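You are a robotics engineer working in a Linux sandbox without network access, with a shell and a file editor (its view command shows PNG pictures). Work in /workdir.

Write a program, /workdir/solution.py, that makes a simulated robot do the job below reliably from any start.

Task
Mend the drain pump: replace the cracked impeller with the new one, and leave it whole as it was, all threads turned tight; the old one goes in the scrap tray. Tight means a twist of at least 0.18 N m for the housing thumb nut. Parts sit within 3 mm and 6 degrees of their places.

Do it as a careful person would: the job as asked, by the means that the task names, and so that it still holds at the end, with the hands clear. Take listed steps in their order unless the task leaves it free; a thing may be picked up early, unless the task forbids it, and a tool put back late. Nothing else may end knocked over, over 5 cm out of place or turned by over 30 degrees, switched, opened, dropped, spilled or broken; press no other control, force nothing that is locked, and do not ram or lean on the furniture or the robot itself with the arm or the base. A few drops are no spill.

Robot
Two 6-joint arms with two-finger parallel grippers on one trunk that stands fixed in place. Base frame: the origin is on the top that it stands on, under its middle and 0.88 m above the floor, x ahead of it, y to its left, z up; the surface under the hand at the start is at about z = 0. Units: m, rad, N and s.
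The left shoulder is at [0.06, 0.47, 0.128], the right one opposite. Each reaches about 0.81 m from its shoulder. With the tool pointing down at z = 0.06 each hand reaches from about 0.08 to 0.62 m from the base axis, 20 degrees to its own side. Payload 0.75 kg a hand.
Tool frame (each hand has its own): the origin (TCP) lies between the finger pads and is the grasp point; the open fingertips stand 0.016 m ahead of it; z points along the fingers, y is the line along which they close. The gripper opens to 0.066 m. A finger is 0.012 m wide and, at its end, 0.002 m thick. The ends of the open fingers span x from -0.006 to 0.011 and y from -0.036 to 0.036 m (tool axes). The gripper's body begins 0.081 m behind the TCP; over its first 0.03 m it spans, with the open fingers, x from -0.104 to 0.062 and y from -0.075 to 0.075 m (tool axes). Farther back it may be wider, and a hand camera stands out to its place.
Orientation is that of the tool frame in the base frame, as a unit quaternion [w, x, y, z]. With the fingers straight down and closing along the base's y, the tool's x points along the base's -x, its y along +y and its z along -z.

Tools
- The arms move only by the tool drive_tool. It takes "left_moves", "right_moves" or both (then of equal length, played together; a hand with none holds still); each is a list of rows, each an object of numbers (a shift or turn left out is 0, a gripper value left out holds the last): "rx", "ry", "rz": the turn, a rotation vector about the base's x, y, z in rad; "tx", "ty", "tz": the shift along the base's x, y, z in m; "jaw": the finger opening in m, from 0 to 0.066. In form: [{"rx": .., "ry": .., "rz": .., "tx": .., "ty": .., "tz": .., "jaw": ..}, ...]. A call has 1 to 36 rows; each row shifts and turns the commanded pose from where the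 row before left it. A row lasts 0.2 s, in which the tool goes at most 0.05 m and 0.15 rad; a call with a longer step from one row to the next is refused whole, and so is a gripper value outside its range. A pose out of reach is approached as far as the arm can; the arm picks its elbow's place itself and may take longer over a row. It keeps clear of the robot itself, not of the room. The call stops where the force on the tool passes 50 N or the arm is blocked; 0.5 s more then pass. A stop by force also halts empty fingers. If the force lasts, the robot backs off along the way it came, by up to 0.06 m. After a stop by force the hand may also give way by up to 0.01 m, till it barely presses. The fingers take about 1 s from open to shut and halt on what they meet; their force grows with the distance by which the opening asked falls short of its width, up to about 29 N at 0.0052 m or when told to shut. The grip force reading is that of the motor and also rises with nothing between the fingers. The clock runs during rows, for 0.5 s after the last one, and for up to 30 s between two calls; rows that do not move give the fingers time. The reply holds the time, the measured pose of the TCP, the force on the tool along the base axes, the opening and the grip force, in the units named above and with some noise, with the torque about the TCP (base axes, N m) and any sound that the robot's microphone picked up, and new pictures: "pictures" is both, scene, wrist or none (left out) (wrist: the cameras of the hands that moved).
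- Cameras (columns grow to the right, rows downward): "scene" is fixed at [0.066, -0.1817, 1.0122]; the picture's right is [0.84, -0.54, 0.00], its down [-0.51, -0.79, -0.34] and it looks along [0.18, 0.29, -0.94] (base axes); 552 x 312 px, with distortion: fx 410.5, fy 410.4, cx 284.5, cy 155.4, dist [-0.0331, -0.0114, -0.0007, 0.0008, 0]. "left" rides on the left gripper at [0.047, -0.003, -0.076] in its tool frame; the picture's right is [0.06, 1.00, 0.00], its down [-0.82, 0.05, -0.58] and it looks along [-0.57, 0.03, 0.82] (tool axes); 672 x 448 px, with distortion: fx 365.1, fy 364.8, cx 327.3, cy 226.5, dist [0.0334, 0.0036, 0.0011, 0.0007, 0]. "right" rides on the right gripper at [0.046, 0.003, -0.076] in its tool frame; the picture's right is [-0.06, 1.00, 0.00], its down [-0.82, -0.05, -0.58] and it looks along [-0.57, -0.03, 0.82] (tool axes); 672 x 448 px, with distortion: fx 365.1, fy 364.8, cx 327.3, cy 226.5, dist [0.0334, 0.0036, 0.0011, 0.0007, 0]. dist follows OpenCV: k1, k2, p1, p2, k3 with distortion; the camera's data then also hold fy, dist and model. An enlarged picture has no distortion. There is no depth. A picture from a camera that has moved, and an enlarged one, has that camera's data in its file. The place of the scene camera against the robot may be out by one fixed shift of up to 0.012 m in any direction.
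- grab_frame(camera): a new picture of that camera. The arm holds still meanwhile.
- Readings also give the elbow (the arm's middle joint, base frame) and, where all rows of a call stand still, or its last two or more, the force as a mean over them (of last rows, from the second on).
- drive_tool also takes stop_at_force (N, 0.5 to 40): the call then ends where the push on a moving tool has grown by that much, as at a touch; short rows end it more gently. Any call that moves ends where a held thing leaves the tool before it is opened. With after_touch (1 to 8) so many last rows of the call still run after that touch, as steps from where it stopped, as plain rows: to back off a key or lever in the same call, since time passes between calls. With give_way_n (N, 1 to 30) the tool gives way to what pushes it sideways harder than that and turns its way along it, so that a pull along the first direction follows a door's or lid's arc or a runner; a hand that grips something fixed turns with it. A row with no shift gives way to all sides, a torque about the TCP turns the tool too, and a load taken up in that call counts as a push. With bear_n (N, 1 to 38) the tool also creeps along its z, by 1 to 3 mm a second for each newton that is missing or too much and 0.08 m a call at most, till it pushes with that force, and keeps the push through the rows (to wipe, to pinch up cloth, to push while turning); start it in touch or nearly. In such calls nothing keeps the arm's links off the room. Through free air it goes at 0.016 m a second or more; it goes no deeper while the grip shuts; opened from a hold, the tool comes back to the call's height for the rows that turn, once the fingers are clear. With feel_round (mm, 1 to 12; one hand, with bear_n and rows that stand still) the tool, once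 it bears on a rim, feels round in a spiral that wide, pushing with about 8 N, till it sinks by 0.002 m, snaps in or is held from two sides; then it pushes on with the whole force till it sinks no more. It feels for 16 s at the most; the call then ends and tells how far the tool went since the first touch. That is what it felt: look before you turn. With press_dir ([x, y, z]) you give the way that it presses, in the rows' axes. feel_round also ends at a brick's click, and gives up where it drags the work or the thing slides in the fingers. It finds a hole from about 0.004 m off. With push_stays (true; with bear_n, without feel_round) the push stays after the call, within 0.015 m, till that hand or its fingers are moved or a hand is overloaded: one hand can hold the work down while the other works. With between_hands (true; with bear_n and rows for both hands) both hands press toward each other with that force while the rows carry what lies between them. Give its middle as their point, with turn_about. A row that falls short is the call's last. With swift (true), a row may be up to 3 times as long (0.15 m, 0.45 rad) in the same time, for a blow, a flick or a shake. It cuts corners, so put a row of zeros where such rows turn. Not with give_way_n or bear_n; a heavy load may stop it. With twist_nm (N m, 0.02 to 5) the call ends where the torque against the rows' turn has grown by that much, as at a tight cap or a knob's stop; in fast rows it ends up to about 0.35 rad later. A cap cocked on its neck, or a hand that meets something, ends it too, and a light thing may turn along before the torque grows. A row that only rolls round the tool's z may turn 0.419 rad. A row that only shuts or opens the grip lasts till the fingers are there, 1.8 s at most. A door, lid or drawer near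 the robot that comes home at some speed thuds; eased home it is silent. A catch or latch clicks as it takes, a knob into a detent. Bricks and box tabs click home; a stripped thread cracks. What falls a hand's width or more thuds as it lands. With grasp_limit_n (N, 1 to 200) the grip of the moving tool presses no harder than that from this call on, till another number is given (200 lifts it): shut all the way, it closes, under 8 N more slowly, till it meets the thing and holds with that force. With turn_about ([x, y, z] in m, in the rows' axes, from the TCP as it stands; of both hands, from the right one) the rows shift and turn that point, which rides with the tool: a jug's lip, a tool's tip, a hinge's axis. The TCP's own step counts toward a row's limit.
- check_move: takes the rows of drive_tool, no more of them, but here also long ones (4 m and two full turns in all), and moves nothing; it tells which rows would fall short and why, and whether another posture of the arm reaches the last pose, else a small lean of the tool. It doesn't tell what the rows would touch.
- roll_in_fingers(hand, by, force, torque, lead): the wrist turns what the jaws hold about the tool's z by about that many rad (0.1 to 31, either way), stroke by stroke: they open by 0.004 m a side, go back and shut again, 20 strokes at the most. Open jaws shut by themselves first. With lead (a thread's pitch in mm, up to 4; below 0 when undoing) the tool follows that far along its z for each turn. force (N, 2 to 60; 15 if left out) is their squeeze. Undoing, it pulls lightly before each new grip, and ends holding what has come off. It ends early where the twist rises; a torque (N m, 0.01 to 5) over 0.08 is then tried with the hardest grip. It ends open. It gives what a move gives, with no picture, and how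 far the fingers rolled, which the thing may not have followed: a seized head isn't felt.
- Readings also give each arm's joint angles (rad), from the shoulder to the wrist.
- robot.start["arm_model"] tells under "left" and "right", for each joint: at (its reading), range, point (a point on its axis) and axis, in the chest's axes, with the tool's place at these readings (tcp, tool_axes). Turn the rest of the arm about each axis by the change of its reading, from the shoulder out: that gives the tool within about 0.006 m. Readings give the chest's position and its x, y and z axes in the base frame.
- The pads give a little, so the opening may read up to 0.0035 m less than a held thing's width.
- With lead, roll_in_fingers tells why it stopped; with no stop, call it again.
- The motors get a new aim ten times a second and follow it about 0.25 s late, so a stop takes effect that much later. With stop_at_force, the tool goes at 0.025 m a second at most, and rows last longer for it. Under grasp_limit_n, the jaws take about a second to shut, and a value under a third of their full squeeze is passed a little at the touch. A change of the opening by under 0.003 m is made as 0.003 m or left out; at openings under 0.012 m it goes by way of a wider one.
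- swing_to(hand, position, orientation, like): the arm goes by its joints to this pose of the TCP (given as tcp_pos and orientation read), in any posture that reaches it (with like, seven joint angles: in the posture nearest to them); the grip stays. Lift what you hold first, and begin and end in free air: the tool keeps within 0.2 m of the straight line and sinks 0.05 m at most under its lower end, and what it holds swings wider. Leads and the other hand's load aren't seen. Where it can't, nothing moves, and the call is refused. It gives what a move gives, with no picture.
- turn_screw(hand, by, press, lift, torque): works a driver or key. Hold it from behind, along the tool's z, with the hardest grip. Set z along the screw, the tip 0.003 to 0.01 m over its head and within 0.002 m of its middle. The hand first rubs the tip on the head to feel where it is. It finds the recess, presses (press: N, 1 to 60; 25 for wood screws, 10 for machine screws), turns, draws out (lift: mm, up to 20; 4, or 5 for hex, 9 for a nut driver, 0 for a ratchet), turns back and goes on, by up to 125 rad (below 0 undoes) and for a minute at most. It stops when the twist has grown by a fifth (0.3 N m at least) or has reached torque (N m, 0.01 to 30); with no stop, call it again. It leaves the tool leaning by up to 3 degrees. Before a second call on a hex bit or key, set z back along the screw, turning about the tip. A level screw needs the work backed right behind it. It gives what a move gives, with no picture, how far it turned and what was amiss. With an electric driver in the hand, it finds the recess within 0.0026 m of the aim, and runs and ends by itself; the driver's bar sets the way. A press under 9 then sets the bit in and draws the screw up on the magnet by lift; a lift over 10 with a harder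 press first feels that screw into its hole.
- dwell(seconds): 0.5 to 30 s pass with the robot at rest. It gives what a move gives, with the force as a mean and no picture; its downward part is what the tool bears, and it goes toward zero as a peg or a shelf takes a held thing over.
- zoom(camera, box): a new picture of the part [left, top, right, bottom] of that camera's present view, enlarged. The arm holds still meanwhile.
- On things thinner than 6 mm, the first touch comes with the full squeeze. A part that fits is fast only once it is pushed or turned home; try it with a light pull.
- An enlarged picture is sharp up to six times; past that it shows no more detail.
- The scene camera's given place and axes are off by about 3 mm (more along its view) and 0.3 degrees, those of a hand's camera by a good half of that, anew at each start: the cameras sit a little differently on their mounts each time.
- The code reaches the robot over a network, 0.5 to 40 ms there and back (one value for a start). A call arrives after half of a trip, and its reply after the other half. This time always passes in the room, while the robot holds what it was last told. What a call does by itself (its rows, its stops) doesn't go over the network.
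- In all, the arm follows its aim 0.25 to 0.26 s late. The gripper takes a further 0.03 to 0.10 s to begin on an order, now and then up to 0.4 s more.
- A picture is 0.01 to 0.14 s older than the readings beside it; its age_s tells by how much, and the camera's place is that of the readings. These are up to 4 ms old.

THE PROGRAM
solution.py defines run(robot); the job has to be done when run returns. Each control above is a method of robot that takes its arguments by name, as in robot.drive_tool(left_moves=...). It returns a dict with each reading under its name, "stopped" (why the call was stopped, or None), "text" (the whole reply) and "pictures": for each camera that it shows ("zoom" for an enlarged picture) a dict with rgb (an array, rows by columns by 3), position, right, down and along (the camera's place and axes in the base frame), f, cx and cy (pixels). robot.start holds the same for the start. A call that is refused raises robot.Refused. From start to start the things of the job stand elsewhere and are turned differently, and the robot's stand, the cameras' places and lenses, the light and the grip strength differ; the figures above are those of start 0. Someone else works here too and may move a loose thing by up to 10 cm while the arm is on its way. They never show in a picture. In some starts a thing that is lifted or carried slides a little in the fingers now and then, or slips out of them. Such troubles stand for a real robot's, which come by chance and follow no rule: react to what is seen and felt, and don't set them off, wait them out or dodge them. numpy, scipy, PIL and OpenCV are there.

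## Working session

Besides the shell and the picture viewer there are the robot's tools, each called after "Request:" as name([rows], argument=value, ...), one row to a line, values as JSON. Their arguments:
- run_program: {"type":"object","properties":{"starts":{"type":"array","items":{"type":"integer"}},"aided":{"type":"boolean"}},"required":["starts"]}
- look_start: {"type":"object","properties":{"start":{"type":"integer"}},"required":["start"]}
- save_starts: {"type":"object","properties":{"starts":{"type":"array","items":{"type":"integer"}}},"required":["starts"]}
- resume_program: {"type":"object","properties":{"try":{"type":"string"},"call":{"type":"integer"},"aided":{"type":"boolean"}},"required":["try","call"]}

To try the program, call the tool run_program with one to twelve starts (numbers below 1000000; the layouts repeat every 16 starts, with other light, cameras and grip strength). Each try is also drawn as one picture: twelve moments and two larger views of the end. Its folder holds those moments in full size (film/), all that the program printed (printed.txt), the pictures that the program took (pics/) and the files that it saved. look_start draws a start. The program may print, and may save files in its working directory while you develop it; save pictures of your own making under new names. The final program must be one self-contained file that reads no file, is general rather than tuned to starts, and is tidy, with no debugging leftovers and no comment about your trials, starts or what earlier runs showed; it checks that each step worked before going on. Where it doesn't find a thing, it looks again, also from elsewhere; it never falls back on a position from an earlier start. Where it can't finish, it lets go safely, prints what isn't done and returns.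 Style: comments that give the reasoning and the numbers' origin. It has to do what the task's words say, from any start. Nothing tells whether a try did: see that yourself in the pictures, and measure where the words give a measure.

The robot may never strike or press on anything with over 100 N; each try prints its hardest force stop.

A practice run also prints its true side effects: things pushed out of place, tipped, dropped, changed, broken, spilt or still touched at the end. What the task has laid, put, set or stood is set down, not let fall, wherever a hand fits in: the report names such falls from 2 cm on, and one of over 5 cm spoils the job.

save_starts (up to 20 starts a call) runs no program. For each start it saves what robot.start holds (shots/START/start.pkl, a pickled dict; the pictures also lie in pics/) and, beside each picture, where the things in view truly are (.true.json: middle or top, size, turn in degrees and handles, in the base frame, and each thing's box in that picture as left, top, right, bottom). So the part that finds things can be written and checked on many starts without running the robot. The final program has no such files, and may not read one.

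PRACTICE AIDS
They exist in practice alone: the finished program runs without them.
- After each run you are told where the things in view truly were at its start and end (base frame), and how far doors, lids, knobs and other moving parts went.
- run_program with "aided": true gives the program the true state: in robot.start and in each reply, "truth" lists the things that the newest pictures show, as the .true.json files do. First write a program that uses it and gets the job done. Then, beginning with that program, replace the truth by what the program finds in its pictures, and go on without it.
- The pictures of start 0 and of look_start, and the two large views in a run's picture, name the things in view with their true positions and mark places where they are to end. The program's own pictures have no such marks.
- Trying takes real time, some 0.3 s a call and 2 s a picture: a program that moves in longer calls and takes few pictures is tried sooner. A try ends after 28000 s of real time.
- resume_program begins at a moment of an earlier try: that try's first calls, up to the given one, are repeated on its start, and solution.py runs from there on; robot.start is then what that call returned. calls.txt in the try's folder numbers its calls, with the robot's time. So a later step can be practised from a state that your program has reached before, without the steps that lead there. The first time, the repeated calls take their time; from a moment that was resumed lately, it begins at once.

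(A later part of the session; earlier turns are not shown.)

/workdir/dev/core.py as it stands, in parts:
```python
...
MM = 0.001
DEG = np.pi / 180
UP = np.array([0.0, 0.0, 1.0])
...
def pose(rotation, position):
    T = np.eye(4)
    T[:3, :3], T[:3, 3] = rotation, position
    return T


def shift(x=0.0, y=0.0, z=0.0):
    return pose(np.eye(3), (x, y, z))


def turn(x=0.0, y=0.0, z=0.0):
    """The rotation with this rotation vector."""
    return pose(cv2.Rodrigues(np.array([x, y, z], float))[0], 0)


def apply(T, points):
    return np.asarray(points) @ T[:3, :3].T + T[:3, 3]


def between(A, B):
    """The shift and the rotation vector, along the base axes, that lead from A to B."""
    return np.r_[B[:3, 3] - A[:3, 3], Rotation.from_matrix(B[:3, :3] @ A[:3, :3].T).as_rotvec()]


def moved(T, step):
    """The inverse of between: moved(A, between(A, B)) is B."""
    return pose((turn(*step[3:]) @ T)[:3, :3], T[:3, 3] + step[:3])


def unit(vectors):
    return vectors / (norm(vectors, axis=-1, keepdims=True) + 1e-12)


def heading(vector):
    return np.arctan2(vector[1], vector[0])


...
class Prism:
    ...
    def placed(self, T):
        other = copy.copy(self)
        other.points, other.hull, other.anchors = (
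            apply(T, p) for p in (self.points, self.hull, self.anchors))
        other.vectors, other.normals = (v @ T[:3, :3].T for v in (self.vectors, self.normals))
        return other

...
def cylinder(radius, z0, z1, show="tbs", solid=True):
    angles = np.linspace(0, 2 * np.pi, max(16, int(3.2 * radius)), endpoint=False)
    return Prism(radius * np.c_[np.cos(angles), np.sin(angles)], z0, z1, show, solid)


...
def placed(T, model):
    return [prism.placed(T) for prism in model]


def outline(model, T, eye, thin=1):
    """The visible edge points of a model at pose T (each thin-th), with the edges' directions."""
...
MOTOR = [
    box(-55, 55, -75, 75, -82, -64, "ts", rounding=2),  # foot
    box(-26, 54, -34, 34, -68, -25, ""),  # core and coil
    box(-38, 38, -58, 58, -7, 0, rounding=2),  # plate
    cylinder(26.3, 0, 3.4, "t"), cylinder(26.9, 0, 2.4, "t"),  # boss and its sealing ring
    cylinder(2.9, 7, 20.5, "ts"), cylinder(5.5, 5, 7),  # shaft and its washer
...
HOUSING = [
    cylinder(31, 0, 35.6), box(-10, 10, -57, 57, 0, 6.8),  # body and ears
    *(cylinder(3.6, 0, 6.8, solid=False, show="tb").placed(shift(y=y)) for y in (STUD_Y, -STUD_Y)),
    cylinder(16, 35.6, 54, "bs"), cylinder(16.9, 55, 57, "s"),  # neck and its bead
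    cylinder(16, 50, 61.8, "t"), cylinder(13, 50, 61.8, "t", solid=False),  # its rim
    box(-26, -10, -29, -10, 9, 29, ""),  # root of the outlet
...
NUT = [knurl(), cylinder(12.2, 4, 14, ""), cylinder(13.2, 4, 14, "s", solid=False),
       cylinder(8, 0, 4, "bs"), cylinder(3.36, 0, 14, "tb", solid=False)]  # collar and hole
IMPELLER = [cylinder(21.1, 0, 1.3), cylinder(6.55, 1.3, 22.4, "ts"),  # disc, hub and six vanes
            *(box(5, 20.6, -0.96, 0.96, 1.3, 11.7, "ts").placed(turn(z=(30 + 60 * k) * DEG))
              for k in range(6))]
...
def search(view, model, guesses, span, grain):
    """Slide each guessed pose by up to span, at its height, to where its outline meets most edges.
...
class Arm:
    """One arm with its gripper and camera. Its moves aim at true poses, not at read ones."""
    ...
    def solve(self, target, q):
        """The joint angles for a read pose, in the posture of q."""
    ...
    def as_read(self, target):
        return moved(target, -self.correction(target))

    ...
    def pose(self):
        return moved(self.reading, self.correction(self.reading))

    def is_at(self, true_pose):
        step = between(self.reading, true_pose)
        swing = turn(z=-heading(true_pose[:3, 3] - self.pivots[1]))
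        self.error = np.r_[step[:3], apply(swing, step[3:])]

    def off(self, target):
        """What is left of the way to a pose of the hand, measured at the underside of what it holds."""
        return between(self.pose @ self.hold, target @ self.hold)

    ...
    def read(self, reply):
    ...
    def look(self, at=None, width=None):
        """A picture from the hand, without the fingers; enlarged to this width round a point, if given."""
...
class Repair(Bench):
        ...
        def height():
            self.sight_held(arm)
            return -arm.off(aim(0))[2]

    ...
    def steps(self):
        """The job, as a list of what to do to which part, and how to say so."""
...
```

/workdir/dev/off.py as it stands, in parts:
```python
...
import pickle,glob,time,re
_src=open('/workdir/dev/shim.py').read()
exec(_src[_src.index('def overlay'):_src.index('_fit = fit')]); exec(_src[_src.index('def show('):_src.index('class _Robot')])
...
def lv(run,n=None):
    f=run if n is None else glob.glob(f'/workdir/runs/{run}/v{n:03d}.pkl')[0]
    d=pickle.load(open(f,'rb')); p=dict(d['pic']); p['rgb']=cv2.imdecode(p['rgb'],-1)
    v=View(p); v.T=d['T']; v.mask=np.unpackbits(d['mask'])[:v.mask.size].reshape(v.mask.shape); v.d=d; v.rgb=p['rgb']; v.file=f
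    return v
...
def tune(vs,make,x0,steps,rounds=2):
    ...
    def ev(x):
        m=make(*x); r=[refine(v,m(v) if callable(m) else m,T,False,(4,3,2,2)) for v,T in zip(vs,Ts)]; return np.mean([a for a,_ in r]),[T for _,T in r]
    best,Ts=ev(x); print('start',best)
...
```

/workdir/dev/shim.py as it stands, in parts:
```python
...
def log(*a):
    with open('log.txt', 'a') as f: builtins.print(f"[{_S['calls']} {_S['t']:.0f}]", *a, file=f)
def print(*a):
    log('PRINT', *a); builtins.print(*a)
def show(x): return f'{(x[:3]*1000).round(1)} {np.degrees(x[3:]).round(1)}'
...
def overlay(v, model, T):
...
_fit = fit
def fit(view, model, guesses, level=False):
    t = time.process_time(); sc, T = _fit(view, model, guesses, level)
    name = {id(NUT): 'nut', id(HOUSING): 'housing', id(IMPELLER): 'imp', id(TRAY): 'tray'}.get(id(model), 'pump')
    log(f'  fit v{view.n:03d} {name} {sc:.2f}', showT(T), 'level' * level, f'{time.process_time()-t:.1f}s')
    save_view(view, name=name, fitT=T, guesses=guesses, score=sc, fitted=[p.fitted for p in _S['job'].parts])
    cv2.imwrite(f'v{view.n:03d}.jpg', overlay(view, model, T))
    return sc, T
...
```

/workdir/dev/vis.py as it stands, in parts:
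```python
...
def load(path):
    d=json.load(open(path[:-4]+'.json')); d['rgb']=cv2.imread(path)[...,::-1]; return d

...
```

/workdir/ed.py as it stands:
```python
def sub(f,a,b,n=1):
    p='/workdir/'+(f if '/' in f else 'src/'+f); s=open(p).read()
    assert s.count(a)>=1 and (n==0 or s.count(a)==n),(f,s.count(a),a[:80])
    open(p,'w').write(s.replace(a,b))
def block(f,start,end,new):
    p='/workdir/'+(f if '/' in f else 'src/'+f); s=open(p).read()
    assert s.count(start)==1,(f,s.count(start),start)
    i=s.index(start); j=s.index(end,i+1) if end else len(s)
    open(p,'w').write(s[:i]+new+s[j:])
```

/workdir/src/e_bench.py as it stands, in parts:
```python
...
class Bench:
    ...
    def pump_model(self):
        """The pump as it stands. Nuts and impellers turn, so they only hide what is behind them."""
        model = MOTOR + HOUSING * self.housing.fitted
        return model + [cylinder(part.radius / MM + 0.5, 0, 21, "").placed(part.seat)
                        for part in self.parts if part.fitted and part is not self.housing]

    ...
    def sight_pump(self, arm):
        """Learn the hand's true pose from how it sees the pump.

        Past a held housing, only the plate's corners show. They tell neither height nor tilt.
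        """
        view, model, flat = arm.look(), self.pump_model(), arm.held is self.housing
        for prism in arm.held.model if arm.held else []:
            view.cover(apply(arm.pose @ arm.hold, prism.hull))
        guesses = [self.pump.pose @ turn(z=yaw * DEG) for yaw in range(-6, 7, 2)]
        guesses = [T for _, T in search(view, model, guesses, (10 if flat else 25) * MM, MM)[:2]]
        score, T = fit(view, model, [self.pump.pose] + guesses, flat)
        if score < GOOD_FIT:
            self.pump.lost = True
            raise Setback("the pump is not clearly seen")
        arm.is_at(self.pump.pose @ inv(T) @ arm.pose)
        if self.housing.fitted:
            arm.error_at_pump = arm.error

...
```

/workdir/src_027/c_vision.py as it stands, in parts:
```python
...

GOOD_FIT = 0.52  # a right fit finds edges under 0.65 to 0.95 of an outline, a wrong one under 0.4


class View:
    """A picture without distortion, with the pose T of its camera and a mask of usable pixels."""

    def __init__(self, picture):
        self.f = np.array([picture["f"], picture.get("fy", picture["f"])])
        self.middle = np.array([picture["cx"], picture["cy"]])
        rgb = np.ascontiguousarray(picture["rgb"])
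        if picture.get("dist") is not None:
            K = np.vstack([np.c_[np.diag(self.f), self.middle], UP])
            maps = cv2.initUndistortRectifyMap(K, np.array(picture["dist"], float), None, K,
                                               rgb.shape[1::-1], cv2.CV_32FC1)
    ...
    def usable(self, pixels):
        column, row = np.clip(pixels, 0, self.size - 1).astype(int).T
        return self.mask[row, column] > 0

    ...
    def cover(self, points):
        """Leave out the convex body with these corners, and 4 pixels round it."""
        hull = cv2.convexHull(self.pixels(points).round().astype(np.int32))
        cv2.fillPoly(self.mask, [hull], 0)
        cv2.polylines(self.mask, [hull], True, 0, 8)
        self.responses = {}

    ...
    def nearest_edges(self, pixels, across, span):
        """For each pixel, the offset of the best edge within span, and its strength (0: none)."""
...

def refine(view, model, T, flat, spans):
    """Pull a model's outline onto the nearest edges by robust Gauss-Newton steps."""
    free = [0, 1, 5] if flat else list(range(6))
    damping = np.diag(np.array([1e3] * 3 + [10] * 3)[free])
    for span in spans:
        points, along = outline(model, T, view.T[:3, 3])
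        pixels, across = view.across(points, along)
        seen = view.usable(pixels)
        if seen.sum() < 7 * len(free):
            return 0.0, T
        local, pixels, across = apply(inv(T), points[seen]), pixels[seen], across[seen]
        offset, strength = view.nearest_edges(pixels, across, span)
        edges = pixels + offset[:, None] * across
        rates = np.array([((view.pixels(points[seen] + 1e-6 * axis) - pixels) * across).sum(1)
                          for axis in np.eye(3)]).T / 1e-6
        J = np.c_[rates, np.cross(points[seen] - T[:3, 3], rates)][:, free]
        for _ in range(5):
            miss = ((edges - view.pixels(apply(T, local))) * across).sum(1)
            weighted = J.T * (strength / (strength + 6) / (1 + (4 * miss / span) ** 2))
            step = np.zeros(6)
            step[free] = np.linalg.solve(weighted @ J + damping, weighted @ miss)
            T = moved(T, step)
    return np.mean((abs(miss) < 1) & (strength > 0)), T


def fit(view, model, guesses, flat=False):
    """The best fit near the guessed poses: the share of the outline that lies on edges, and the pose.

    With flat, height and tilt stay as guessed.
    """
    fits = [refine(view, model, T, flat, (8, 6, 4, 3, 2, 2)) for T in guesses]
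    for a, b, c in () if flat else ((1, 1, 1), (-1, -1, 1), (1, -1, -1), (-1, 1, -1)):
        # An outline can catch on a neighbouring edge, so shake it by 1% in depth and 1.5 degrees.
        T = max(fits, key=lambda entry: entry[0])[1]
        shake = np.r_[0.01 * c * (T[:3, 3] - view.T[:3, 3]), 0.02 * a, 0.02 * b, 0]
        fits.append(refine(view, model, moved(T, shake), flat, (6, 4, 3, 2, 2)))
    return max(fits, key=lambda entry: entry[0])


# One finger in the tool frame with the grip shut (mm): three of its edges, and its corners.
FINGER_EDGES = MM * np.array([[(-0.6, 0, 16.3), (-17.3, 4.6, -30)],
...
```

View /tmp/m.png

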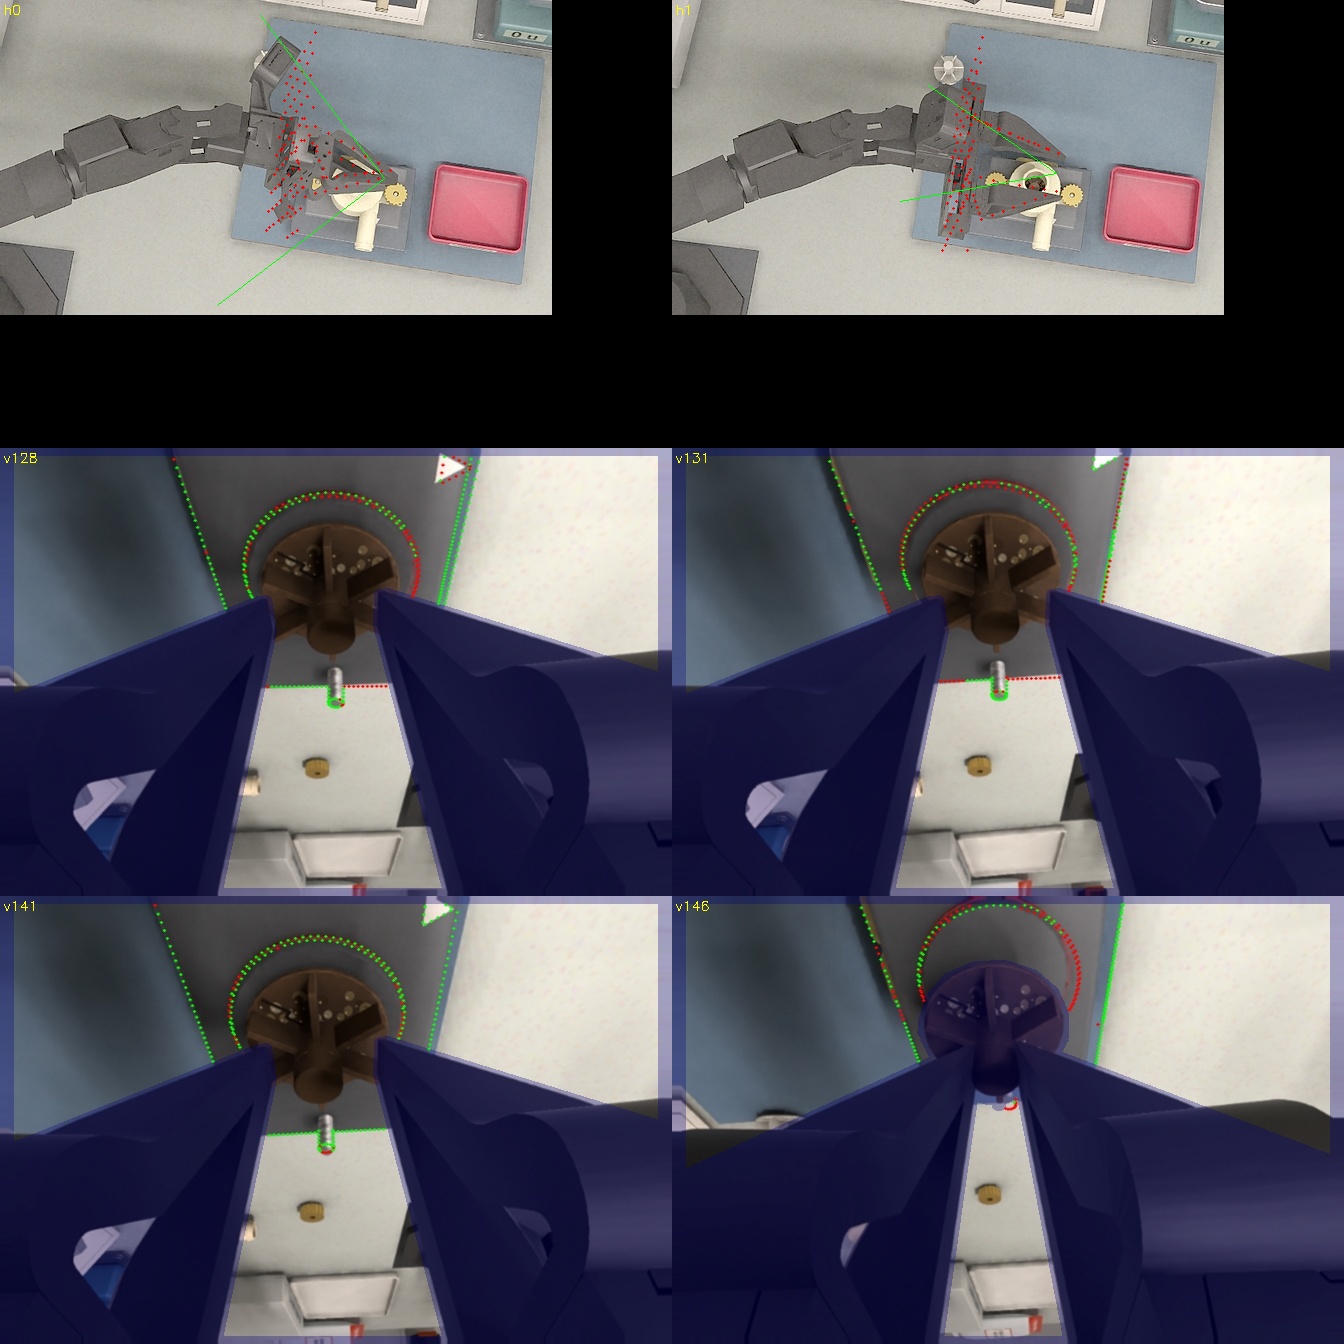

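```bash
cd /workdir && cat > /tmp/a.py <<'E'
exec(open('/workdir/dev/off.py').read())
for run in sorted(glob.glob('runs/027_*')):
    L=open(run+'/log.txt').read().splitlines(); out=[]; step=0
    for i,l in enumerate(L):
        if 'CHECKPOINT' in l: step=int(l.split('CHECKPOINT')[1].split()[0]); out.append('\n   |' if step in (4,5) else '')
        m=re.search(r'fit v(\d+) pump ([\d.]+)',l)
        if m and step in (4,5) and 'err' in L[i+1]:
            d=pickle.load(open(f'{run}/v{m[1]}.pkl','rb')); h=(inv(d['fitT'])@d['T'])[2,3]*1e3-92
            e=np.array(re.findall(r'-?[\d.]+',L[i+1].split('err')[1]),float)
            out.append(f'{L[i+1].split("err ")[1][0]}{h:.0f}:{e[3]:.1f},{e[4]:.1f}')
    print(run[-2:],' '.join(o for o in out if o)[:620])
E
python3 /tmp/a.py
```

```text
48 
   | r46:-1.3,-0.3 r35:-1.1,0.2 r35:-1.2,0.2 r9:-0.9,0.0 r10:-2.6,-0.1 r6:-3.0,-1.8 r12:-2.9,-0.5 r7:-3.6,-1.8 r8:-5.1,-2.4 r9:0.4,-0.5 r15:-1.8,-0.6 r50:-0.4,0.2 r31:-1.0,-0.5 r30:0.3,-0.2 r12:-2.1,-0.2 r7:-1.0,0.4 r11:-2.6,-0.1 r5:-2.6,-1.4 r6:-2.4,-2.1 r6:-2.7,-2.0 r20:-2.3,-5.2 
   | l60:2.9,-0.9 l60:3.7,0.4 l53:3.1,-0.2 l53:3.1,-0.2 l42:4.2,0.1 l38:6.5,-2.8 l50:9.0,-1.9 l40:2.5,0.4 l46:3.4,0.4 l45:3.5,0.2 l45:2.7,0.4 l45:3.6,0.0 l31:4.0,-1.7 l27:2.8,0.2 l22:4.0,-0.5
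49 
   | r42:-0.4,-0.0 r33:-0.0,0.6 r33:0.0,0.5 r6:0.2,0.2 r29:-1.1,1.1 
   | l65:-1.3,-3.4 l49:-0.8,-2.4 l54:-0.7,-2.5 l54:-0.7,-2.5 l41:-0.7,-2.7 l41:-0.7,-2.8 l41:-0.8,-2.8 l39:-0.7,-2.7 l44:-0.7,-2.5 l41:-0.6,-2.7 l41:-0.8,-2.6 l41:-0.7,-2.5 l41:-0.8,-2.8 l41:-0.8,-3.1 l42:-0.8,-2.9 l42:-0.6,-2.5 l42:-0.6,-2.4 l32:-0.7,-2.8 l25:-0.6,-2.7 l24:-0.5,-2.3
50 
   | l47:1.2,-3.7 l31:1.6,-4.4 l30:1.5,-4.5 l10:2.5,-2.6 l5:3.3,-4.2 l9:2.9,-3.6 l7:3.0,-4.3 l42:2.5,-2.9 
   | l63:-0.1,-3.3 l53:0.0,-2.9 l53:0.6,-1.8 l42:0.7,-1.8 l42:0.8,-1.8 l42:0.9,-1.8 l43:0.7,-1.8 l42:0.8,-1.8 l43:0.7,-1.9 l30:-0.8,-1.5 l25:0.8,-1.8 l22:1.0,-1.8
52 
   | l55:4.0,0.1 l32:3.9,-0.1 l32:3.9,-0.1 l9:3.6,-0.4 l4:3.5,-2.6 l4:3.9,-3.5 l12:4.1,-2.8 l8:3.6,-2.7 l6:4.3,-3.8 l10:3.5,-2.4 l10:3.9,-2.9 l40:3.3,-1.0 
   | l64:3.7,-2.1 l53:4.0,-1.9 l53:3.9,-1.9 l40:3.5,-2.8 l43:3.0,-0.7 l41:2.5,-1.7 l41:2.5,-1.7 l43:2.5,-1.7 l43:2.5,-1.8 l43:2.5,-1.6 l43:2.5,-1.7 l33:2.5,-1.8 l26:2.6,-1.7 l23:2.5,-1.8
53 
   | r63:-0.8,-0.1 r43:-1.4,-0.7 r49:-0.9,-0.0 r49:-1.7,-0.4 r20:-1.2,-0.3 r22:-1.0,-0.2 r22:-1.1,-0.2 r44:-1.4,-0.6 
   | l46:-1.7,0.7 l38:-1.4,1.3 l39:-1.1,2.0 l25:-1.3,0.9 l26:-1.2,1.5 l25:-1.2,1.0 l25:-1.3,1.0 l25:-1.2,0.9 l25:-1.2,1.3 l25:-1.3,1.1 l25:-1.2,1.1 l17:-1.3,0.9 l10:-1.2,1.0 l4:-1.1,1.0
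55 
   | r62:0.6,0.7 r48:1.1,0.4 r48:1.2,0.5 r20:1.0,1.5 r24:0.4,0.8 r22:1.1,1.4 r49:0.8,0.7 
   | l50:1.2,-1.8 l40:1.7,-0.8 l41:1.4,-1.4 l40:1.1,-1.9 l29:1.5,-1.1 l28:1.4,-2.0 l27:1.3,-2.0 l28:1.5,-1.5 l17:1.4,-2.0 l9:1.7,-2.6 l7:1.9,-2.4
56 
   | r65:1.2,2.4 r49:1.1,2.5 r49:1.1,2.5 r24:0.4,2.0 r48:1.7,1.9 
   | l48:0.9,2.0 l37:0.8,2.0 l37:0.8,2.0 l25:0.9,1.7 l24:0.9,1.5 l24:0.9,1.5 l24:0.9,1.6 l24:1.0,1.4 l21:0.9,1.5 l28:0.8,1.9 l26:0.8,1.6 l26:0.7,1.5 l26:1.0,1.5 l26:0.9,1.9 l24:0.8,1.5 l25:0.8,1.7 l14:0.8,1.8 l8:0.9,1.6 l6:1.7,1.4
57 
   | l47:2.9,2.4 l29:2.6,1.8 l29:2.6,1.8 l7:2.7,1.7 l7:2.3,1.8 l7:2.4,1.7 l7:3.1,1.4 l33:2.4,1.5 
   | l50:3.0,1.8 l35:2.4,2.0 l37:2.2,1.8 l36:2.2,1.8 l26:2.3,1.8 l26:2.2,1.8 l26:2.2,1.8 l26:2.2,1.7 l26:2.2,2.0 l26:2.2,1.6 l26:2.1,1.8 l26:2.3,1.8 l18:2.2,1.7 l11:2.2,2.0 l6:3.0,1.6
58 
   | r53:4.9,-1.9 r36:4.7,-1.8 r36:4.7,-1.8 r11:5.4,-1.4 r11:5.2,-1.4 r34:4.0,-1.3 
   | l62:3.2,0.6 l54:4.6,1.6 l54:3.6,1.7 l54:3.6,1.7 l42:4.5,1.5 l42:4.6,1.5 l35:4.6,1.6 l27:4.5,1.5 l25:4.6,1.4
60 
   | r50:-2.5,-1.2 r38:-3.4,1.6 r40:-2.9,0.8 r34:-3.8,0.1 r34:-3.8,0.1 r7:-1.8,-1.6 r5:-4.7,-3.7 r13:-1.8,-1.4 r14:-1.5,-1.9 r9:-1.7,-1.7 r12:-1.5,-1.8 r10:-1.4,-2.0 r36:-2.9,-0.4 
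   | l62:-2.8,2.1 l44:-4.1,0.3 l49:-3.7,0.2 l49:-3.1,1.0 l39:-4.1,0.4 l38:-4.1,0.4 l38:-4.1,0.3 l38:-4.1,0.3 l38:-4.1,0.3 l38:-4.1,0.4 l38:-4.0,0.3 l38:-4.1,0.3 l29:-3.2,1.1 l20:-3.8,0.6 l20:-3.1,1.1
62 
   | r46:3.5,-1.2 r36:3.1,-1.0 r36:3.1,-1.1 r6:1.6,-2.5 r8:-0.6,-4.2 r15:-1.3,-2.1 r17:3.6,-0.1 r11:3.6,-0.4 r9:3.0,-0.2 r33:2.7,-1.0 
   | r34:2.6,1.1 r15:3.3,-1.9 r25:3.0,0.0 r16:3.1,-2.0 r25:3.0,-0.1 r16:3.2,-2.0 r26:4.9,1.2 r15:3.4,-1.1 r20:3.2,-1.2 r21:3.1,-0.6 r12:3.1,-0.6 r12:3.2,-0.9 r5:3.1,-0.5 r-4:3.1,-0.1 r-12:3.2,-0.1
63 
   | l63:-2.2,-2.4 l47:-2.2,-2.4 l47:-2.2,-2.4 l23:-2.9,-2.1 l44:-4.7,-3.8 
   | l70:-1.8,-1.6 l56:-1.2,-2.5 l56:-1.2,-2.5 l46:-1.9,-1.2 l33:-1.6,-1.4 l29:-0.6,-1.7 l27:-0.1,-2.0
```

```bash
cd /workdir && cat > /tmp/a.py <<'E'
exec(open('/workdir/dev/off.py').read())
for run in sorted(glob.glob('runs/027_*')):
    L=open(run+'/log.txt').read().splitlines(); E={}; step=0
    for i,l in enumerate(L):
        if 'CHECKPOINT' in l: step=int(l.split('CHECKPOINT')[1].split()[0])
        if ' err ' in l:
            E.setdefault((l.split('err ')[1][0],step),[]).append(np.array(re.findall(r'-?[\d.]+',l.split('err')[1]),float))
    for a in 'lr':
        print(run[-2:],a,' '.join(f'{s}:'+','.join(f'{x:.1f}' for x in np.median(e,0)[3:]) for (b,s),e in E.items() if b==a and s!=6))
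E
python3 /tmp/a.py
```

```text
48 l 0:2.9,0.6,-0.2 1:2.7,0.3,-2.7 3:3.0,0.2,-1.9 5:3.5,0.0,-2.4 7:2.8,0.2,-3.1
48 r 0:-1.2,0.3,0.1 2:-1.2,0.3,0.3 4:-2.1,-0.5,0.1 8:-1.3,0.3,-0.1
49 l 0:-0.7,-2.2,0.1 1:-0.7,-2.4,1.8 3:-0.4,-2.4,2.0 5:-0.7,-2.7,2.0 7:-0.8,-2.6,1.9
49 r 0:0.2,0.7,1.6 2:0.4,0.8,1.7 4:0.0,0.5,1.6 8:0.4,1.0,2.0
50 l 0:0.9,-1.6,-0.2 1:0.9,-1.6,-3.9 3:1.2,-1.8,-3.8 4:2.5,-4.0,-3.3 5:0.7,-1.8,-3.5 7:0.8,-1.4,-3.8
50 r 0:1.2,-1.3,1.1 2:1.4,-1.1,1.2 8:1.3,-1.3,1.3
52 l 0:2.6,-1.8,0.3 1:2.5,-1.9,-0.3 3:3.1,-1.9,0.3 4:3.9,-2.5,0.5 5:2.5,-1.8,0.1 7:2.1,-2.0,-0.6
52 r 0:-2.7,2.4,5.6 2:-2.7,2.1,6.3 8:-2.5,2.3,6.4
53 l 0:-1.5,1.1,0.0 1:-1.4,1.1,0.2 3:-1.1,0.7,0.1 5:-1.2,1.0,0.1 7:-1.6,1.1,0.0
53 r 0:-1.3,0.1,1.9 2:-1.0,0.2,2.1 4:-1.1,-0.2,1.9 8:-0.8,0.2,2.1
55 l 0:1.2,-2.0,0.4 1:1.2,-2.0,0.9 3:1.8,-2.4,1.4 5:1.4,-1.9,0.5 7:1.1,-1.8,0.2
55 r 0:0.8,1.8,-0.9 2:1.1,1.8,-1.1 4:1.0,0.7,-1.0 8:1.8,1.3,-1.5
56 l 0:0.5,1.7,-0.3 1:0.6,1.7,-1.5 3:1.1,1.5,-1.2 5:0.9,1.6,-1.6
56 r 0:1.0,2.8,3.9 2:0.9,3.0,3.9 4:1.1,2.4,3.9
57 l 0:2.2,1.9,-0.2 1:2.2,1.9,-3.1 3:2.5,1.7,-2.3 4:2.6,1.8,-3.0 5:2.2,1.8,-2.9 7:1.8,1.9,-2.9
57 r 0:1.8,1.0,-6.2 2:2.0,0.8,-6.2 8:2.3,0.7,-6.3
58 l 0:3.8,1.9,-0.5 1:3.7,1.9,-3.7 3:4.2,1.8,-2.8 5:4.5,1.5,-2.8 7:3.7,2.1,-3.5
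58 r 0:5.0,-0.8,0.0 2:5.0,-0.7,-0.9 4:4.8,-1.6,-0.7 8:5.3,-0.8,-0.7
60 l 0:-2.8,1.2,0.1 1:-2.5,1.2,0.6 3:-2.2,0.9,0.1 5:-4.1,0.4,0.9 7:-2.9,1.2,0.5
60 r 0:-2.3,-1.6,-1.2 2:-2.1,-1.5,-0.9 4:-2.5,-1.4,-1.5 8:-1.9,-1.3,-0.8
62 l 0:0.1,1.8,0.0 1:0.1,1.9,0.4 3:0.3,1.8,0.6 7:0.1,1.6,0.8
62 r 0:2.8,0.2,-2.6 2:2.7,-0.2,-3.1 4:3.0,-1.1,-3.0 5:3.1,-0.6,-3.2 8:3.1,0.4,-2.9
63 l 0:-1.7,-1.3,0.1 1:-1.6,-1.2,3.5 2:-1.7,-1.4,3.7 3:-1.4,-1.5,3.4 4:-2.2,-2.4,3.4 5:-1.2,-1.7,3.5 7:-2.0,-1.6,3.2 8:-1.8,-1.6,3.8
63 r 0:-2.0,-0.9,-1.2
```

```bash
cd /workdir && cat > /tmp/e.py <<'E'
import sys; sys.path.insert(0,'/workdir')
from ed import *
sub('c_vision.py','''a wrong one under 0.4
''','''a wrong one under 0.4
# What a fit may change, of the three shifts and three turns: all, all but the tilt, or not the height either.
ANY_POSE, SAME_TILT, SAME_PLANE = [0, 1, 2, 3, 4, 5], [0, 1, 2, 5], [0, 1, 5]
''')
sub('c_vision.py','def refine(view, model, T, flat, spans):','def refine(view, model, T, free, spans):')
sub('c_vision.py','''    free = [0, 1, 5] if flat else list(range(6))
''','')
block('c_vision.py','def fit(view','# One finger','''def fit(view, model, guesses, free=ANY_POSE):
    """The best fit near the guessed poses: the share of the outline that lies on edges, and the pose."""
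    fits = [refine(view, model, T, free, (8, 6, 4, 3, 2, 2)) for T in guesses]
    for a, b, c in () if free is SAME_PLANE else ((1, 1, 1), (-1, -1, 1), (1, -1, -1), (-1, 1, -1)):
        # An outline can catch on a neighbouring edge, so shake it by 1% in depth and 1.5 degrees.
        T = max(fits, key=lambda entry: entry[0])[1]
        shake = np.r_[0.01 * c * (T[:3, 3] - view.T[:3, 3]), 0.02 * a, 0.02 * b, 0] * np.isin(ANY_POSE, free)
        fits.append(refine(view, model, moved(T, shake), free, (6, 4, 3, 2, 2)))
    return max(fits, key=lambda entry: entry[0])


''')
block('e_bench.py','        Past a held housing, only','        if score < GOOD_FIT:\n            self.pump.lost','''        Of the open pump, too little shows from close by to tell the hand's tilt, whose error hardly
        changes anyway. Past a held housing only the plate's corners show, which do not tell height.
        """
        view, model = arm.look(), self.pump_model()
        free = SAME_PLANE if arm.held is self.housing else ANY_POSE if self.housing.fitted else SAME_TILT
        for prism in arm.held.model if arm.held else []:
            view.cover(apply(arm.pose @ arm.hold, prism.hull))
        guesses = [self.pump.pose @ turn(z=yaw * DEG) for yaw in range(-6, 7, 2)]
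        guesses = [T for _, T in search(view, model, guesses, (10 if free is SAME_PLANE else 25) * MM, MM)[:2]]
        score, T = fit(view, model, [self.pump.pose] + guesses, free)
''')
sub('dev/shim.py','def fit(view, model, guesses, level=False):','def fit(view, model, guesses, level=ANY_POSE):')
sub('dev/shim.py',"'level' * level","{3: 'flat', 4: 'level', 6: ''}[len(level)]")
E
python3 /tmp/e.py; python3 build.py; cat > /tmp/a.py <<'E'
exec(open('/workdir/dev/off.py').read())
import sys
for run in sorted(glob.glob('runs/027_*')):
    L=open(run+'/log.txt').read().splitlines(); step=0; err={}; res={}
    for i,l in enumerate(L):
        if 'CHECKPOINT' in l:
            step=int(l.split('CHECKPOINT')[1].split()[0])
            if step==4:
                st=pickle.load(open(f'{run}/state_{l[1:].split()[0]}.pkl','rb')); arms={}
                for n,d in st['arms'].items(): a=Arm.__new__(Arm); a.__dict__.update(d); arms[n[0]]=a
                mine={k:a.error.copy() for k,a in arms.items()}
        m=re.search(r'fit v(\d+) pump ([\d.]+)',l)
        if m and step in (4,5) and 'err' in L[i+1]:
            k=L[i+1].split('err ')[1][0]; a=arms[k]; v=lv(f'{run}/v{m[1]}.pkl'); P=v.d['guesses'][0]
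            a.error=err[k]; a.reading=a.as_read(v.T@inv(a.mount)); a.error=mine[k]; v.T=a.pose@a.mount
            model=MOTOR+[cylinder(21.6,0,21,'').placed(shift(z=7*MM))]*(v.d['fitted'][3] or v.d['fitted'][4])
            g=[P@turn(z=y*DEG) for y in range(-6,7,2)]; g=[T for _,T in search(v,model,g,25*MM,MM)[:2]]
            sc,T=fit(v,model,[P]+g,SAME_TILT); a.is_at(P@inv(T)@a.pose); mine[k]=a.error
            old=np.array(re.findall(r'-?[\d.]+',L[i+1].split('err')[1]),float)
            res.setdefault((step,k),[]).append(np.r_[sc,a.error[:3]*1e3,a.error[5]/DEG,float(m[2]),old[[0,1,2,5]],int(m[1])])
            cv2.imwrite(f'/tmp/o_{run[-2:]}_{m[1]}.jpg',overlay(v,model,T))
        if ' err ' in l: err[l.split('err ')[1][0]]=np.array(re.findall(r'-?[\d.]+',l.split('err')[1]),float)*np.r_[[MM]*3,[DEG]*3]
    for (s,k),r in res.items():
        r=np.array(r); print(run[-2:],s,k,f'score {r[:,0].min():.2f}(v{r[r[:,0].argmin(),10]:.0f})/{np.median(r[:,0]):.2f} was {r[:,5].min():.2f}/{np.median(r[:,5]):.2f} ptp',np.ptp(r[:,1:5],axis=0).round(1),'was',np.ptp(r[:,6:10],axis=0).round(1),'med',np.median(r[:,1:5],0).round(1),'was',np.median(r[:,6:10],0).round(1),'closed',(st['arms']['left' if k=='l' else 'right']['error'][:3]*1e3).round(1),flush=True)
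E
time python3 /tmp/a.py
```

```text
1340 lines
48 4 r score 0.72(v123)/0.85 was 0.59/0.80 ptp [1.5 1.8 2.6 1.4] was [5.1 2.5 9.8 2. ] med [-2.4  2.2  2.3  0.4] was [-3.4  2.2  1.2  0.1] closed [-1.6  2.5  1.8]
48 5 l score 0.76(v172)/0.85 was 0.69/0.87 ptp [1.3 1.9 5.  1.2] was [8.8 1.4 7.9 0.9] med [-0.4  0.8 -0.1 -2.5] was [-0.9  1.  -0.1 -2.4] closed [-0.2  0.7 -0.6]
49 4 r score 0.63(v111)/0.78 was 0.83/0.84 ptp [0.7 0.4 1.3 2.1] was [1.4 1.6 1.  0.6] med [ 5.6  3.3 -0.5  1.6] was [ 4.8  3.3 -0.3  1.6] closed [ 5.4  3.6 -0.9]
49 5 l score 0.79(v119)/0.89 was 0.84/0.90 ptp [0.8 1.8 1.2 0.4] was [1.4 3.1 2.  0.6] med [-0.7 -0.5  1.   1.9] was [-0.4 -0.3  0.9  2. ] closed [0.3 0.2 0.2]
50 4 l score 0.64(v111)/0.81 was 0.74/0.79 ptp [1.4 2.3 2.  0.7] was [1.3 4.1 2.8 0.5] med [ 0.3  0.5  0.8 -3.5] was [-1.2  0.8 -0.2 -3.4] closed [ 0.4  0.7 -0.5]
50 5 l score 0.74(v141)/0.89 was 0.85/0.92 ptp [0.7 0.3 0.9 0.3] was [1.6 4.  1.  0.9] med [-0.5 -0.5  0.4 -3.7] was [ 0.  -0.3  0.4 -3.6] closed [ 0.4  0.7 -0.5]
52 4 l score 0.62(v103)/0.75 was 0.68/0.72 ptp [1.7 2.8 4.1 0.7] was [1.6 3.8 5.3 0.9] med [-1.1  3.   1.5  0.1] was [-2.   2.6  0.6  0.5] closed [ 0.3  1.6 -0. ]
52 5 l score 0.58(v119)/0.74 was 0.67/0.84 ptp [1.3 2.2 4.2 1.3] was [3.4 2.4 3.2 0.7] med [-0.4  1.4  0.7 -0.1] was [0.2 1.5 1.1 0.1] closed [ 0.3  1.6 -0. ]
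53 4 r score 0.80(v103)/0.89 was 0.86/0.90 ptp [0.3 0.4 0.7 0.3] was [1.1 0.4 1.2 0.3] med [-0.5 -0.6 -2.2  1.9] was [-0.8 -0.9 -2.5  1.8] closed [-0.4 -0.9 -2.6]
53 5 l score 0.64(v117)/0.85 was 0.83/0.86 ptp [1.  2.7 2.6 1. ] was [0.6 1.8 0.6 0.4] med [-0.1 -0.1  0.8 -0. ] was [ 0.4 -0.3  0.8  0.1] closed [ 0.5  0.8 -0. ]
55 4 r score 0.72(v114)/0.77 was 0.79/0.84 ptp [1.5 1.5 0.8 0.8] was [1.9 1.7 1.1 0.8] med [ 5.8  6.   1.3 -0.8] was [ 5.2  5.5  0.4 -1. ] closed [5.5 6.1 0.3]
55 5 l score 0.78(v130)/0.84 was 0.78/0.84 ptp [1.3 1.2 2.4 0.8] was [0.9 1.4 1.3 1. ] med [0.8 2.  2.1 0.8] was [1.4 1.9 2.5 0.5] closed [ 0.9  1.1 -0.1]
56 4 r score 0.74(v121)/0.86 was 0.72/0.87 ptp [0.3 0.2 0.3 0.2] was [1.5 0.8 1.3 0.8] med [  1.3 -13.9   3.4   3.8] was [  1.6 -14.7   2.8   3.9] closed [  1.2 -13.5   1.9]
56 5 l score 0.69(v135)/0.75 was 0.78/0.82 ptp [0.6 1.5 2.2 0.9] was [1.2 1.4 2.2 1.1] med [ 0.4 -0.7 -0.6 -1.6] was [ 0.9 -0.8 -0.8 -1.6] closed [ 0.7 -0.2 -0.3]
57 4 l score 0.86(v112)/0.87 was 0.85/0.88 ptp [1.  0.8 0.8 0.3] was [1.3 0.9 2.2 0.7] med [-4.4 -2.4 -2.5 -3. ] was [-4.4 -2.6 -2.5 -3. ] closed [-1.2 -1.2 -0.9]
57 5 l score 0.75(v123)/0.87 was 0.73/0.86 ptp [0.7 2.3 2.1 0.9] was [2.2 2.2 3.2 0.8] med [-1.9 -2.9 -1.3 -2.9] was [-1.9 -2.8 -1.4 -2.9] closed [-1.2 -1.2 -0.9]
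58 4 r score 0.70(v107)/0.78 was 0.84/0.89 ptp [0.3 1.6 2.2 0.8] was [1.4 0.5 2.3 0.8] med [-10.7  -3.9   6.3  -0.7] was [-11.   -4.4   5.9  -0.6] closed [-12.7  -4.    4.1]
58 5 l score 0.61(v125)/0.83 was 0.77/0.90 ptp [1.2 1.9 3.8 1.5] was [1.5 3.4 1.1 0.8] med [-2.4  0.1  0.5 -2.9] was [-2.3  0.3 -0.1 -2.8] closed [-1.4  0.8 -0.5]
60 4 r score 0.72(v110)/0.82 was 0.74/0.82 ptp [0.7 1.  1.1 0.8] was [2.3 3.7 3.2 0.8] med [-4.8  1.3  0.1 -1.1] was [-5.1  1.8 -0.6 -1.5] closed [-4.   1.7 -1.3]
60 5 l score 0.71(v130)/0.86 was 0.80/0.90 ptp [0.6 1.  4.2 0.5] was [0.8 3.4 4.3 0.4] med [-1.  -0.3  0.8  0.5] was [0.4 0.9 0.4 0.9] closed [0.4 0.1 0.2]
62 4 r score 0.68(v123)/0.80 was 0.57/0.78 ptp [2.6 2.7 1.1 0.4] was [5.  4.5 5.  1.6] med [-6.7 -8.9  4.1 -3.2] was [-6.4 -9.   2.4 -3. ] closed [-7.4 -8.5  2.1]
62 5 r score 0.68(v154)/0.78 was 0.72/0.84 ptp [1.1 0.9 1.2 0.7] was [3.5 2.7 2.2 0.9] med [-4.  -5.4  4.  -2.9] was [-3.5 -5.4  3.6 -3.2] closed [-7.4 -8.5  2.1]
63 4 l score 0.72(v106)/0.77 was 0.76/0.83 ptp [1.2 1.9 2.5 1. ] was [1.1 2.5 3.2 0.9] med [-0.1  1.1  2.5  3.3] was [0.2 2.2 0.9 3.4] closed [ 0.6  0.3 -0.2]
63 5 l score 0.74(v124)/0.79 was 0.86/0.89 ptp [0.4 1.8 3.7 0.6] was [1.7 1.  0.6 0.6] med [-0.3 -0.  -0.   3.4] was [-1.   0.1 -0.4  3.5] closed [ 0.6  0.3 -0.2]
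real	0m53.632s
user	0m53.706s
sys	0m1.011s
```

```bash
cd /workdir && cp src/c_vision.py /tmp/c_fixed.py && cat > /tmp/b.py <<'E'
import sys
s=open('/tmp/a.py').read()
s=s.replace("import sys\n","""import sys
W=float(sys.argv[1])
src=open('/workdir/dev/core.py').read(); src=src[src.index('def refine'):src.index('def fit(')]
src=src.replace("np.linalg.solve(weighted @ J + damping, weighted @ miss)","np.linalg.solve(weighted @ J + damping + np.diag([0,0,0,W,W,0]), weighted @ miss + W*np.r_[0,0,0,np.cross(T[:3,2],UP)])")
exec(src); ALL=[]
""").replace("a.error=mine[k];","a.error=np.r_[mine[k][:3],a.error_at_pump[3:5],mine[k][5]];").replace("SAME_TILT","ANY_POSE").replace("r=np.array(r); print","r=np.array(r); ALL.append(r); 0 and print")
s+="""
for nm,o in (('new',0),('old',5)):
    print(W,nm,'min scores',np.sort([r[:,o].min() for r in ALL])[:6].round(2),'median',np.median(np.concatenate([r[:,o] for r in ALL])).round(3),'ptp mean',np.mean([np.ptp(r[:,o+1:o+5],axis=0) for r in ALL],0).round(2),'max',np.max([np.ptp(r[:,o+1:o+5],axis=0) for r in ALL],0).round(1),'std',np.mean([r[:,o+1:o+5].std(0) for r in ALL],0).round(2))
"""
exec(s)
E
(python3 /tmp/b.py 2e4; python3 /tmp/b.py 3e5) & (python3 /tmp/b.py 8e4; python3 /tmp/b.py 1e8); wait
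```

```text
80000.0 new min scores [0.6  0.64 0.69 0.69 0.7  0.7 ] median 0.849 ptp mean [1.26 1.3  1.76 0.79] max [2.7 2.9 4.6 4.5] std [0.36 0.38 0.51 0.21]
80000.0 old min scores [0.57 0.59 0.67 0.68 0.69 0.72] median 0.85 ptp mean [2.19 2.3  2.83 0.83] max [8.8 4.5 9.8 2. ] std [0.63 0.68 0.78 0.25]
20000.0 new min scores [0.66 0.67 0.68 0.7  0.71 0.71] median 0.859 ptp mean [1.33 1.47 2.12 0.71] max [3.1 3.3 5.5 1.4] std [0.39 0.42 0.59 0.2 ]
20000.0 old min scores [0.57 0.59 0.67 0.68 0.69 0.72] median 0.85 ptp mean [2.19 2.3  2.83 0.83] max [8.8 4.5 9.8 2. ] std [0.63 0.68 0.78 0.25]
100000000.0 new min scores [0.53 0.61 0.63 0.63 0.67 0.68] median 0.813 ptp mean [0.99 1.72 2.15 0.75] max [2.7 5.4 5.  1.5] std [0.29 0.53 0.66 0.23]
100000000.0 old min scores [0.57 0.59 0.67 0.68 0.69 0.72] median 0.85 ptp mean [2.19 2.3  2.83 0.83] max [8.8 4.5 9.8 2. ] std [0.63 0.68 0.78 0.25]
300000.0 new min scores [0.57 0.64 0.66 0.66 0.7  0.7 ] median 0.829 ptp mean [1.02 1.43 1.89 0.71] max [2.5 2.9 4.7 1.7] std [0.31 0.43 0.57 0.21]
300000.0 old min scores [0.57 0.59 0.67 0.68 0.69 0.72] median 0.85 ptp mean [2.19 2.3  2.83 0.83] max [8.8 4.5 9.8 2. ] std [0.63 0.68 0.78 0.25]
```

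```bash
cd /workdir && cat > /tmp/e.py <<'E'
import sys; sys.path.insert(0,'/workdir')
from ed import *
block('c_vision.py','# What a fit may change','\n\nclass View','''# Springs that tie a fit's three shifts and three turns to the guess, in square pixels per m or rad squared.
# NEAR_TILT makes a degree weigh as much as ten edge points that are a pixel off.
ANY_POSE, NEAR_TILT, SAME_PLANE = np.array([[0] * 6, [0, 0, 0, 3e4, 3e4, 0], [0, 0, 1e12, 1e10, 1e10, 0]])
''')
block('c_vision.py','def refine(','# One finger','''def refine(view, model, T, spans, springs, anchor):
    """Pull a model's outline onto the nearest edges by robust Gauss-Newton steps."""
    damping = np.diag(springs + ([1e3] * 3 + [10] * 3))
    for span in spans:
        points, along = outline(model, T, view.T[:3, 3])
        pixels, across = view.across(points, along)
        seen = view.usable(pixels)
        if seen.sum() < 7 * (springs == 0).sum():
            return 0.0, T
        local, pixels, across = apply(inv(T), points[seen]), pixels[seen], across[seen]
        offset, strength = view.nearest_edges(pixels, across, span)
        edges = pixels + offset[:, None] * across
        rates = np.array([((view.pixels(points[seen] + 1e-6 * axis) - pixels) * across).sum(1)
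                          for axis in np.eye(3)]).T / 1e-6
        J = np.c_[rates, np.cross(points[seen] - T[:3, 3], rates)]
        for _ in range(5):
            miss = ((edges - view.pixels(apply(T, local))) * across).sum(1)
            weighted = J.T * (strength / (strength + 6) / (1 + (4 * miss / span) ** 2))
            T = moved(T, np.linalg.solve(weighted @ J + damping, weighted @ miss + springs * between(T, anchor)))
    return np.mean((abs(miss) < 1) & (strength > 0)), T


def fit(view, model, guesses, springs=ANY_POSE):
    """The best fit near the guessed poses: the share of the outline that lies on edges, and the pose."""
    fits = [refine(view, model, T, (8, 6, 4, 3, 2, 2), springs, guesses[0]) for T in guesses]
    for a, b, c in (1, 1, 1), (-1, -1, 1), (1, -1, -1), (-1, 1, -1):
        # An outline can catch on a neighbouring edge, so shake it by 1% in depth and 1.5 degrees.
        T = max(fits, key=lambda entry: entry[0])[1]
        shake = np.r_[0.01 * c * (T[:3, 3] - view.T[:3, 3]), 0.02 * a, 0.02 * b, 0]
        fits.append(refine(view, model, moved(T, shake), (6, 4, 3, 2, 2), springs, guesses[0]))
    return max(fits, key=lambda entry: entry[0])


''')
block('e_bench.py','        Of the open pump, too','        if score < GOOD_FIT:\n            self.pump.lost','''        From close by, the open pump shows too little to tell the hand's tilt well, so that starts from
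        what the closed one told. Past a held housing, only the plate's corners show.
        """
        springs, span = ANY_POSE, 25 * MM
        if arm.held is self.housing:
            springs, span = SAME_PLANE, 10 * MM
            arm.error[2:5] = arm.error_at_pump[2:5]
        elif not self.housing.fitted:
            springs, arm.error[3:5] = NEAR_TILT, arm.error_at_pump[3:5]
        view, model = arm.look(), self.pump_model()
        for prism in arm.held.model if arm.held else []:
            view.cover(apply(arm.pose @ arm.hold, prism.hull))
        guesses = [self.pump.pose @ turn(z=yaw * DEG) for yaw in range(-6, 7, 2)]
        guesses = [T for _, T in search(view, model, guesses, span, MM)[:2]]
        score, T = fit(view, model, [self.pump.pose] + guesses, springs)
''')
sub('e_bench.py','''            arm.error[2:5] = arm.error_at_pump[2:5]
''','')
sub('dev/shim.py',"{3: 'flat', 4: 'level', 6: ''}[len(level)]","{3: 'flat', 4: 'level', 6: ''}[(level == 0).sum()]")
sub('dev/off.py','T,False,(4,3,2,2))','T,(4,3,2,2),ANY_POSE,T)')
E
python3 /tmp/e.py; python3 build.py; cat > /tmp/c.py <<'E'
exec(open('/workdir/dev/off.py').read())
f=sorted(glob.glob('runs/028_start56/v*.pkl'))[0]
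v=lv(f); T=v.d['hand']
xs=np.arange(-150,110,.3); zs=np.arange(-300,40,.3); X,Z=np.meshgrid(xs,zs,indexing='ij')
px=v.pixels(apply(T,np.stack([X,0*X,Z],-1)*MM)).astype(np.float32)
im=cv2.remap(v.rgb[...,::-1].copy(),px[...,0],px[...,1],cv2.INTER_CUBIC); im=(255*(im/255)**0.55).astype(np.uint8)
for x in range(-140,110,20): y=int((x+150)/.3); cv2.line(im,(0,y),(2000,y),(0,200,200),1); cv2.putText(im,str(x),(0,y),0,.5,(0,0,255))
for z in range(-280,40,20): y=int((z+300)/.3); cv2.line(im,(y,0),(y,2000),(0,200,200),1); cv2.putText(im,str(z),(y,14),0,.5,(0,0,255))
cv2.imwrite('/tmp/m.png',im); print(apply(inv(T),v.T[:3,3]))
from scipy.spatial import ConvexHull
for nm,m,com in (('nut',NUT,(0,0,8.2)),('imp',IMPELLER,(0,0,7)),('h',HOUSING,(-6.4,-2.6,23.2)),('h2',HOUSING,(-3,-1,28))):
    c=np.vstack([p.hull for p in m]+[p.points for p in m])-np.array(com)*MM; cl=[]
    for u in unit(np.random.default_rng(0).normal(size=(300,3))):
        for k in range(900):
            low=c[np.argmin(c@u)]; u=unit(u+0.006*unit(low-(low@u)*u))
        th=np.degrees(np.arccos(u[2])); az=np.degrees(heading(u))%dict(nut=1,imp=60).get(nm,360); u=apply(turn(z=az*DEG)@turn(y=th*DEG),UP)
        for q in cl:
            if q[0]@u>np.cos(.12): q[1]+=1; break
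        else: cl.append([u,1,round(th),round(az)])
    print(nm,sorted([q[1:] for q in cl],reverse=True))
E
python3 /tmp/c.py
```

```text
1343 lines
[ 0.181 -0.747 -0.189]
nut [[110, 0, 1], [103, 90, 0], [87, 180, 1]]
imp [[109, 0, 3], [76, 138, 0], [70, 138, 60], [16, 143, 27], [12, 92, 30], [11, 180, 15], [6, 143, 39]]
h [[96, 0, 107], [56, 127, 75], [54, 121, 311], [31, 90, 158], [21, 120, 135], [14, 120, 225], [13, 90, 202], [10, 180, 229], [2, 135, 67], [1, 127, 289], [1, 127, 93], [1, 120, 205]]
h2 [[81, 0, 291], [47, 121, 310], [46, 127, 76], [26, 120, 135], [24, 90, 158], [18, 120, 225], [17, 90, 202], [14, 180, 172], [6, 90, 189], [5, 150, 18], [3, 120, 184], [2, 127, 283], [2, 127, 251], [2, 127, 113], [2, 126, 295], [1, 127, 98], [1, 127, 89], [1, 125, 239], [1, 120, 205], [1, 120, 195]]
```

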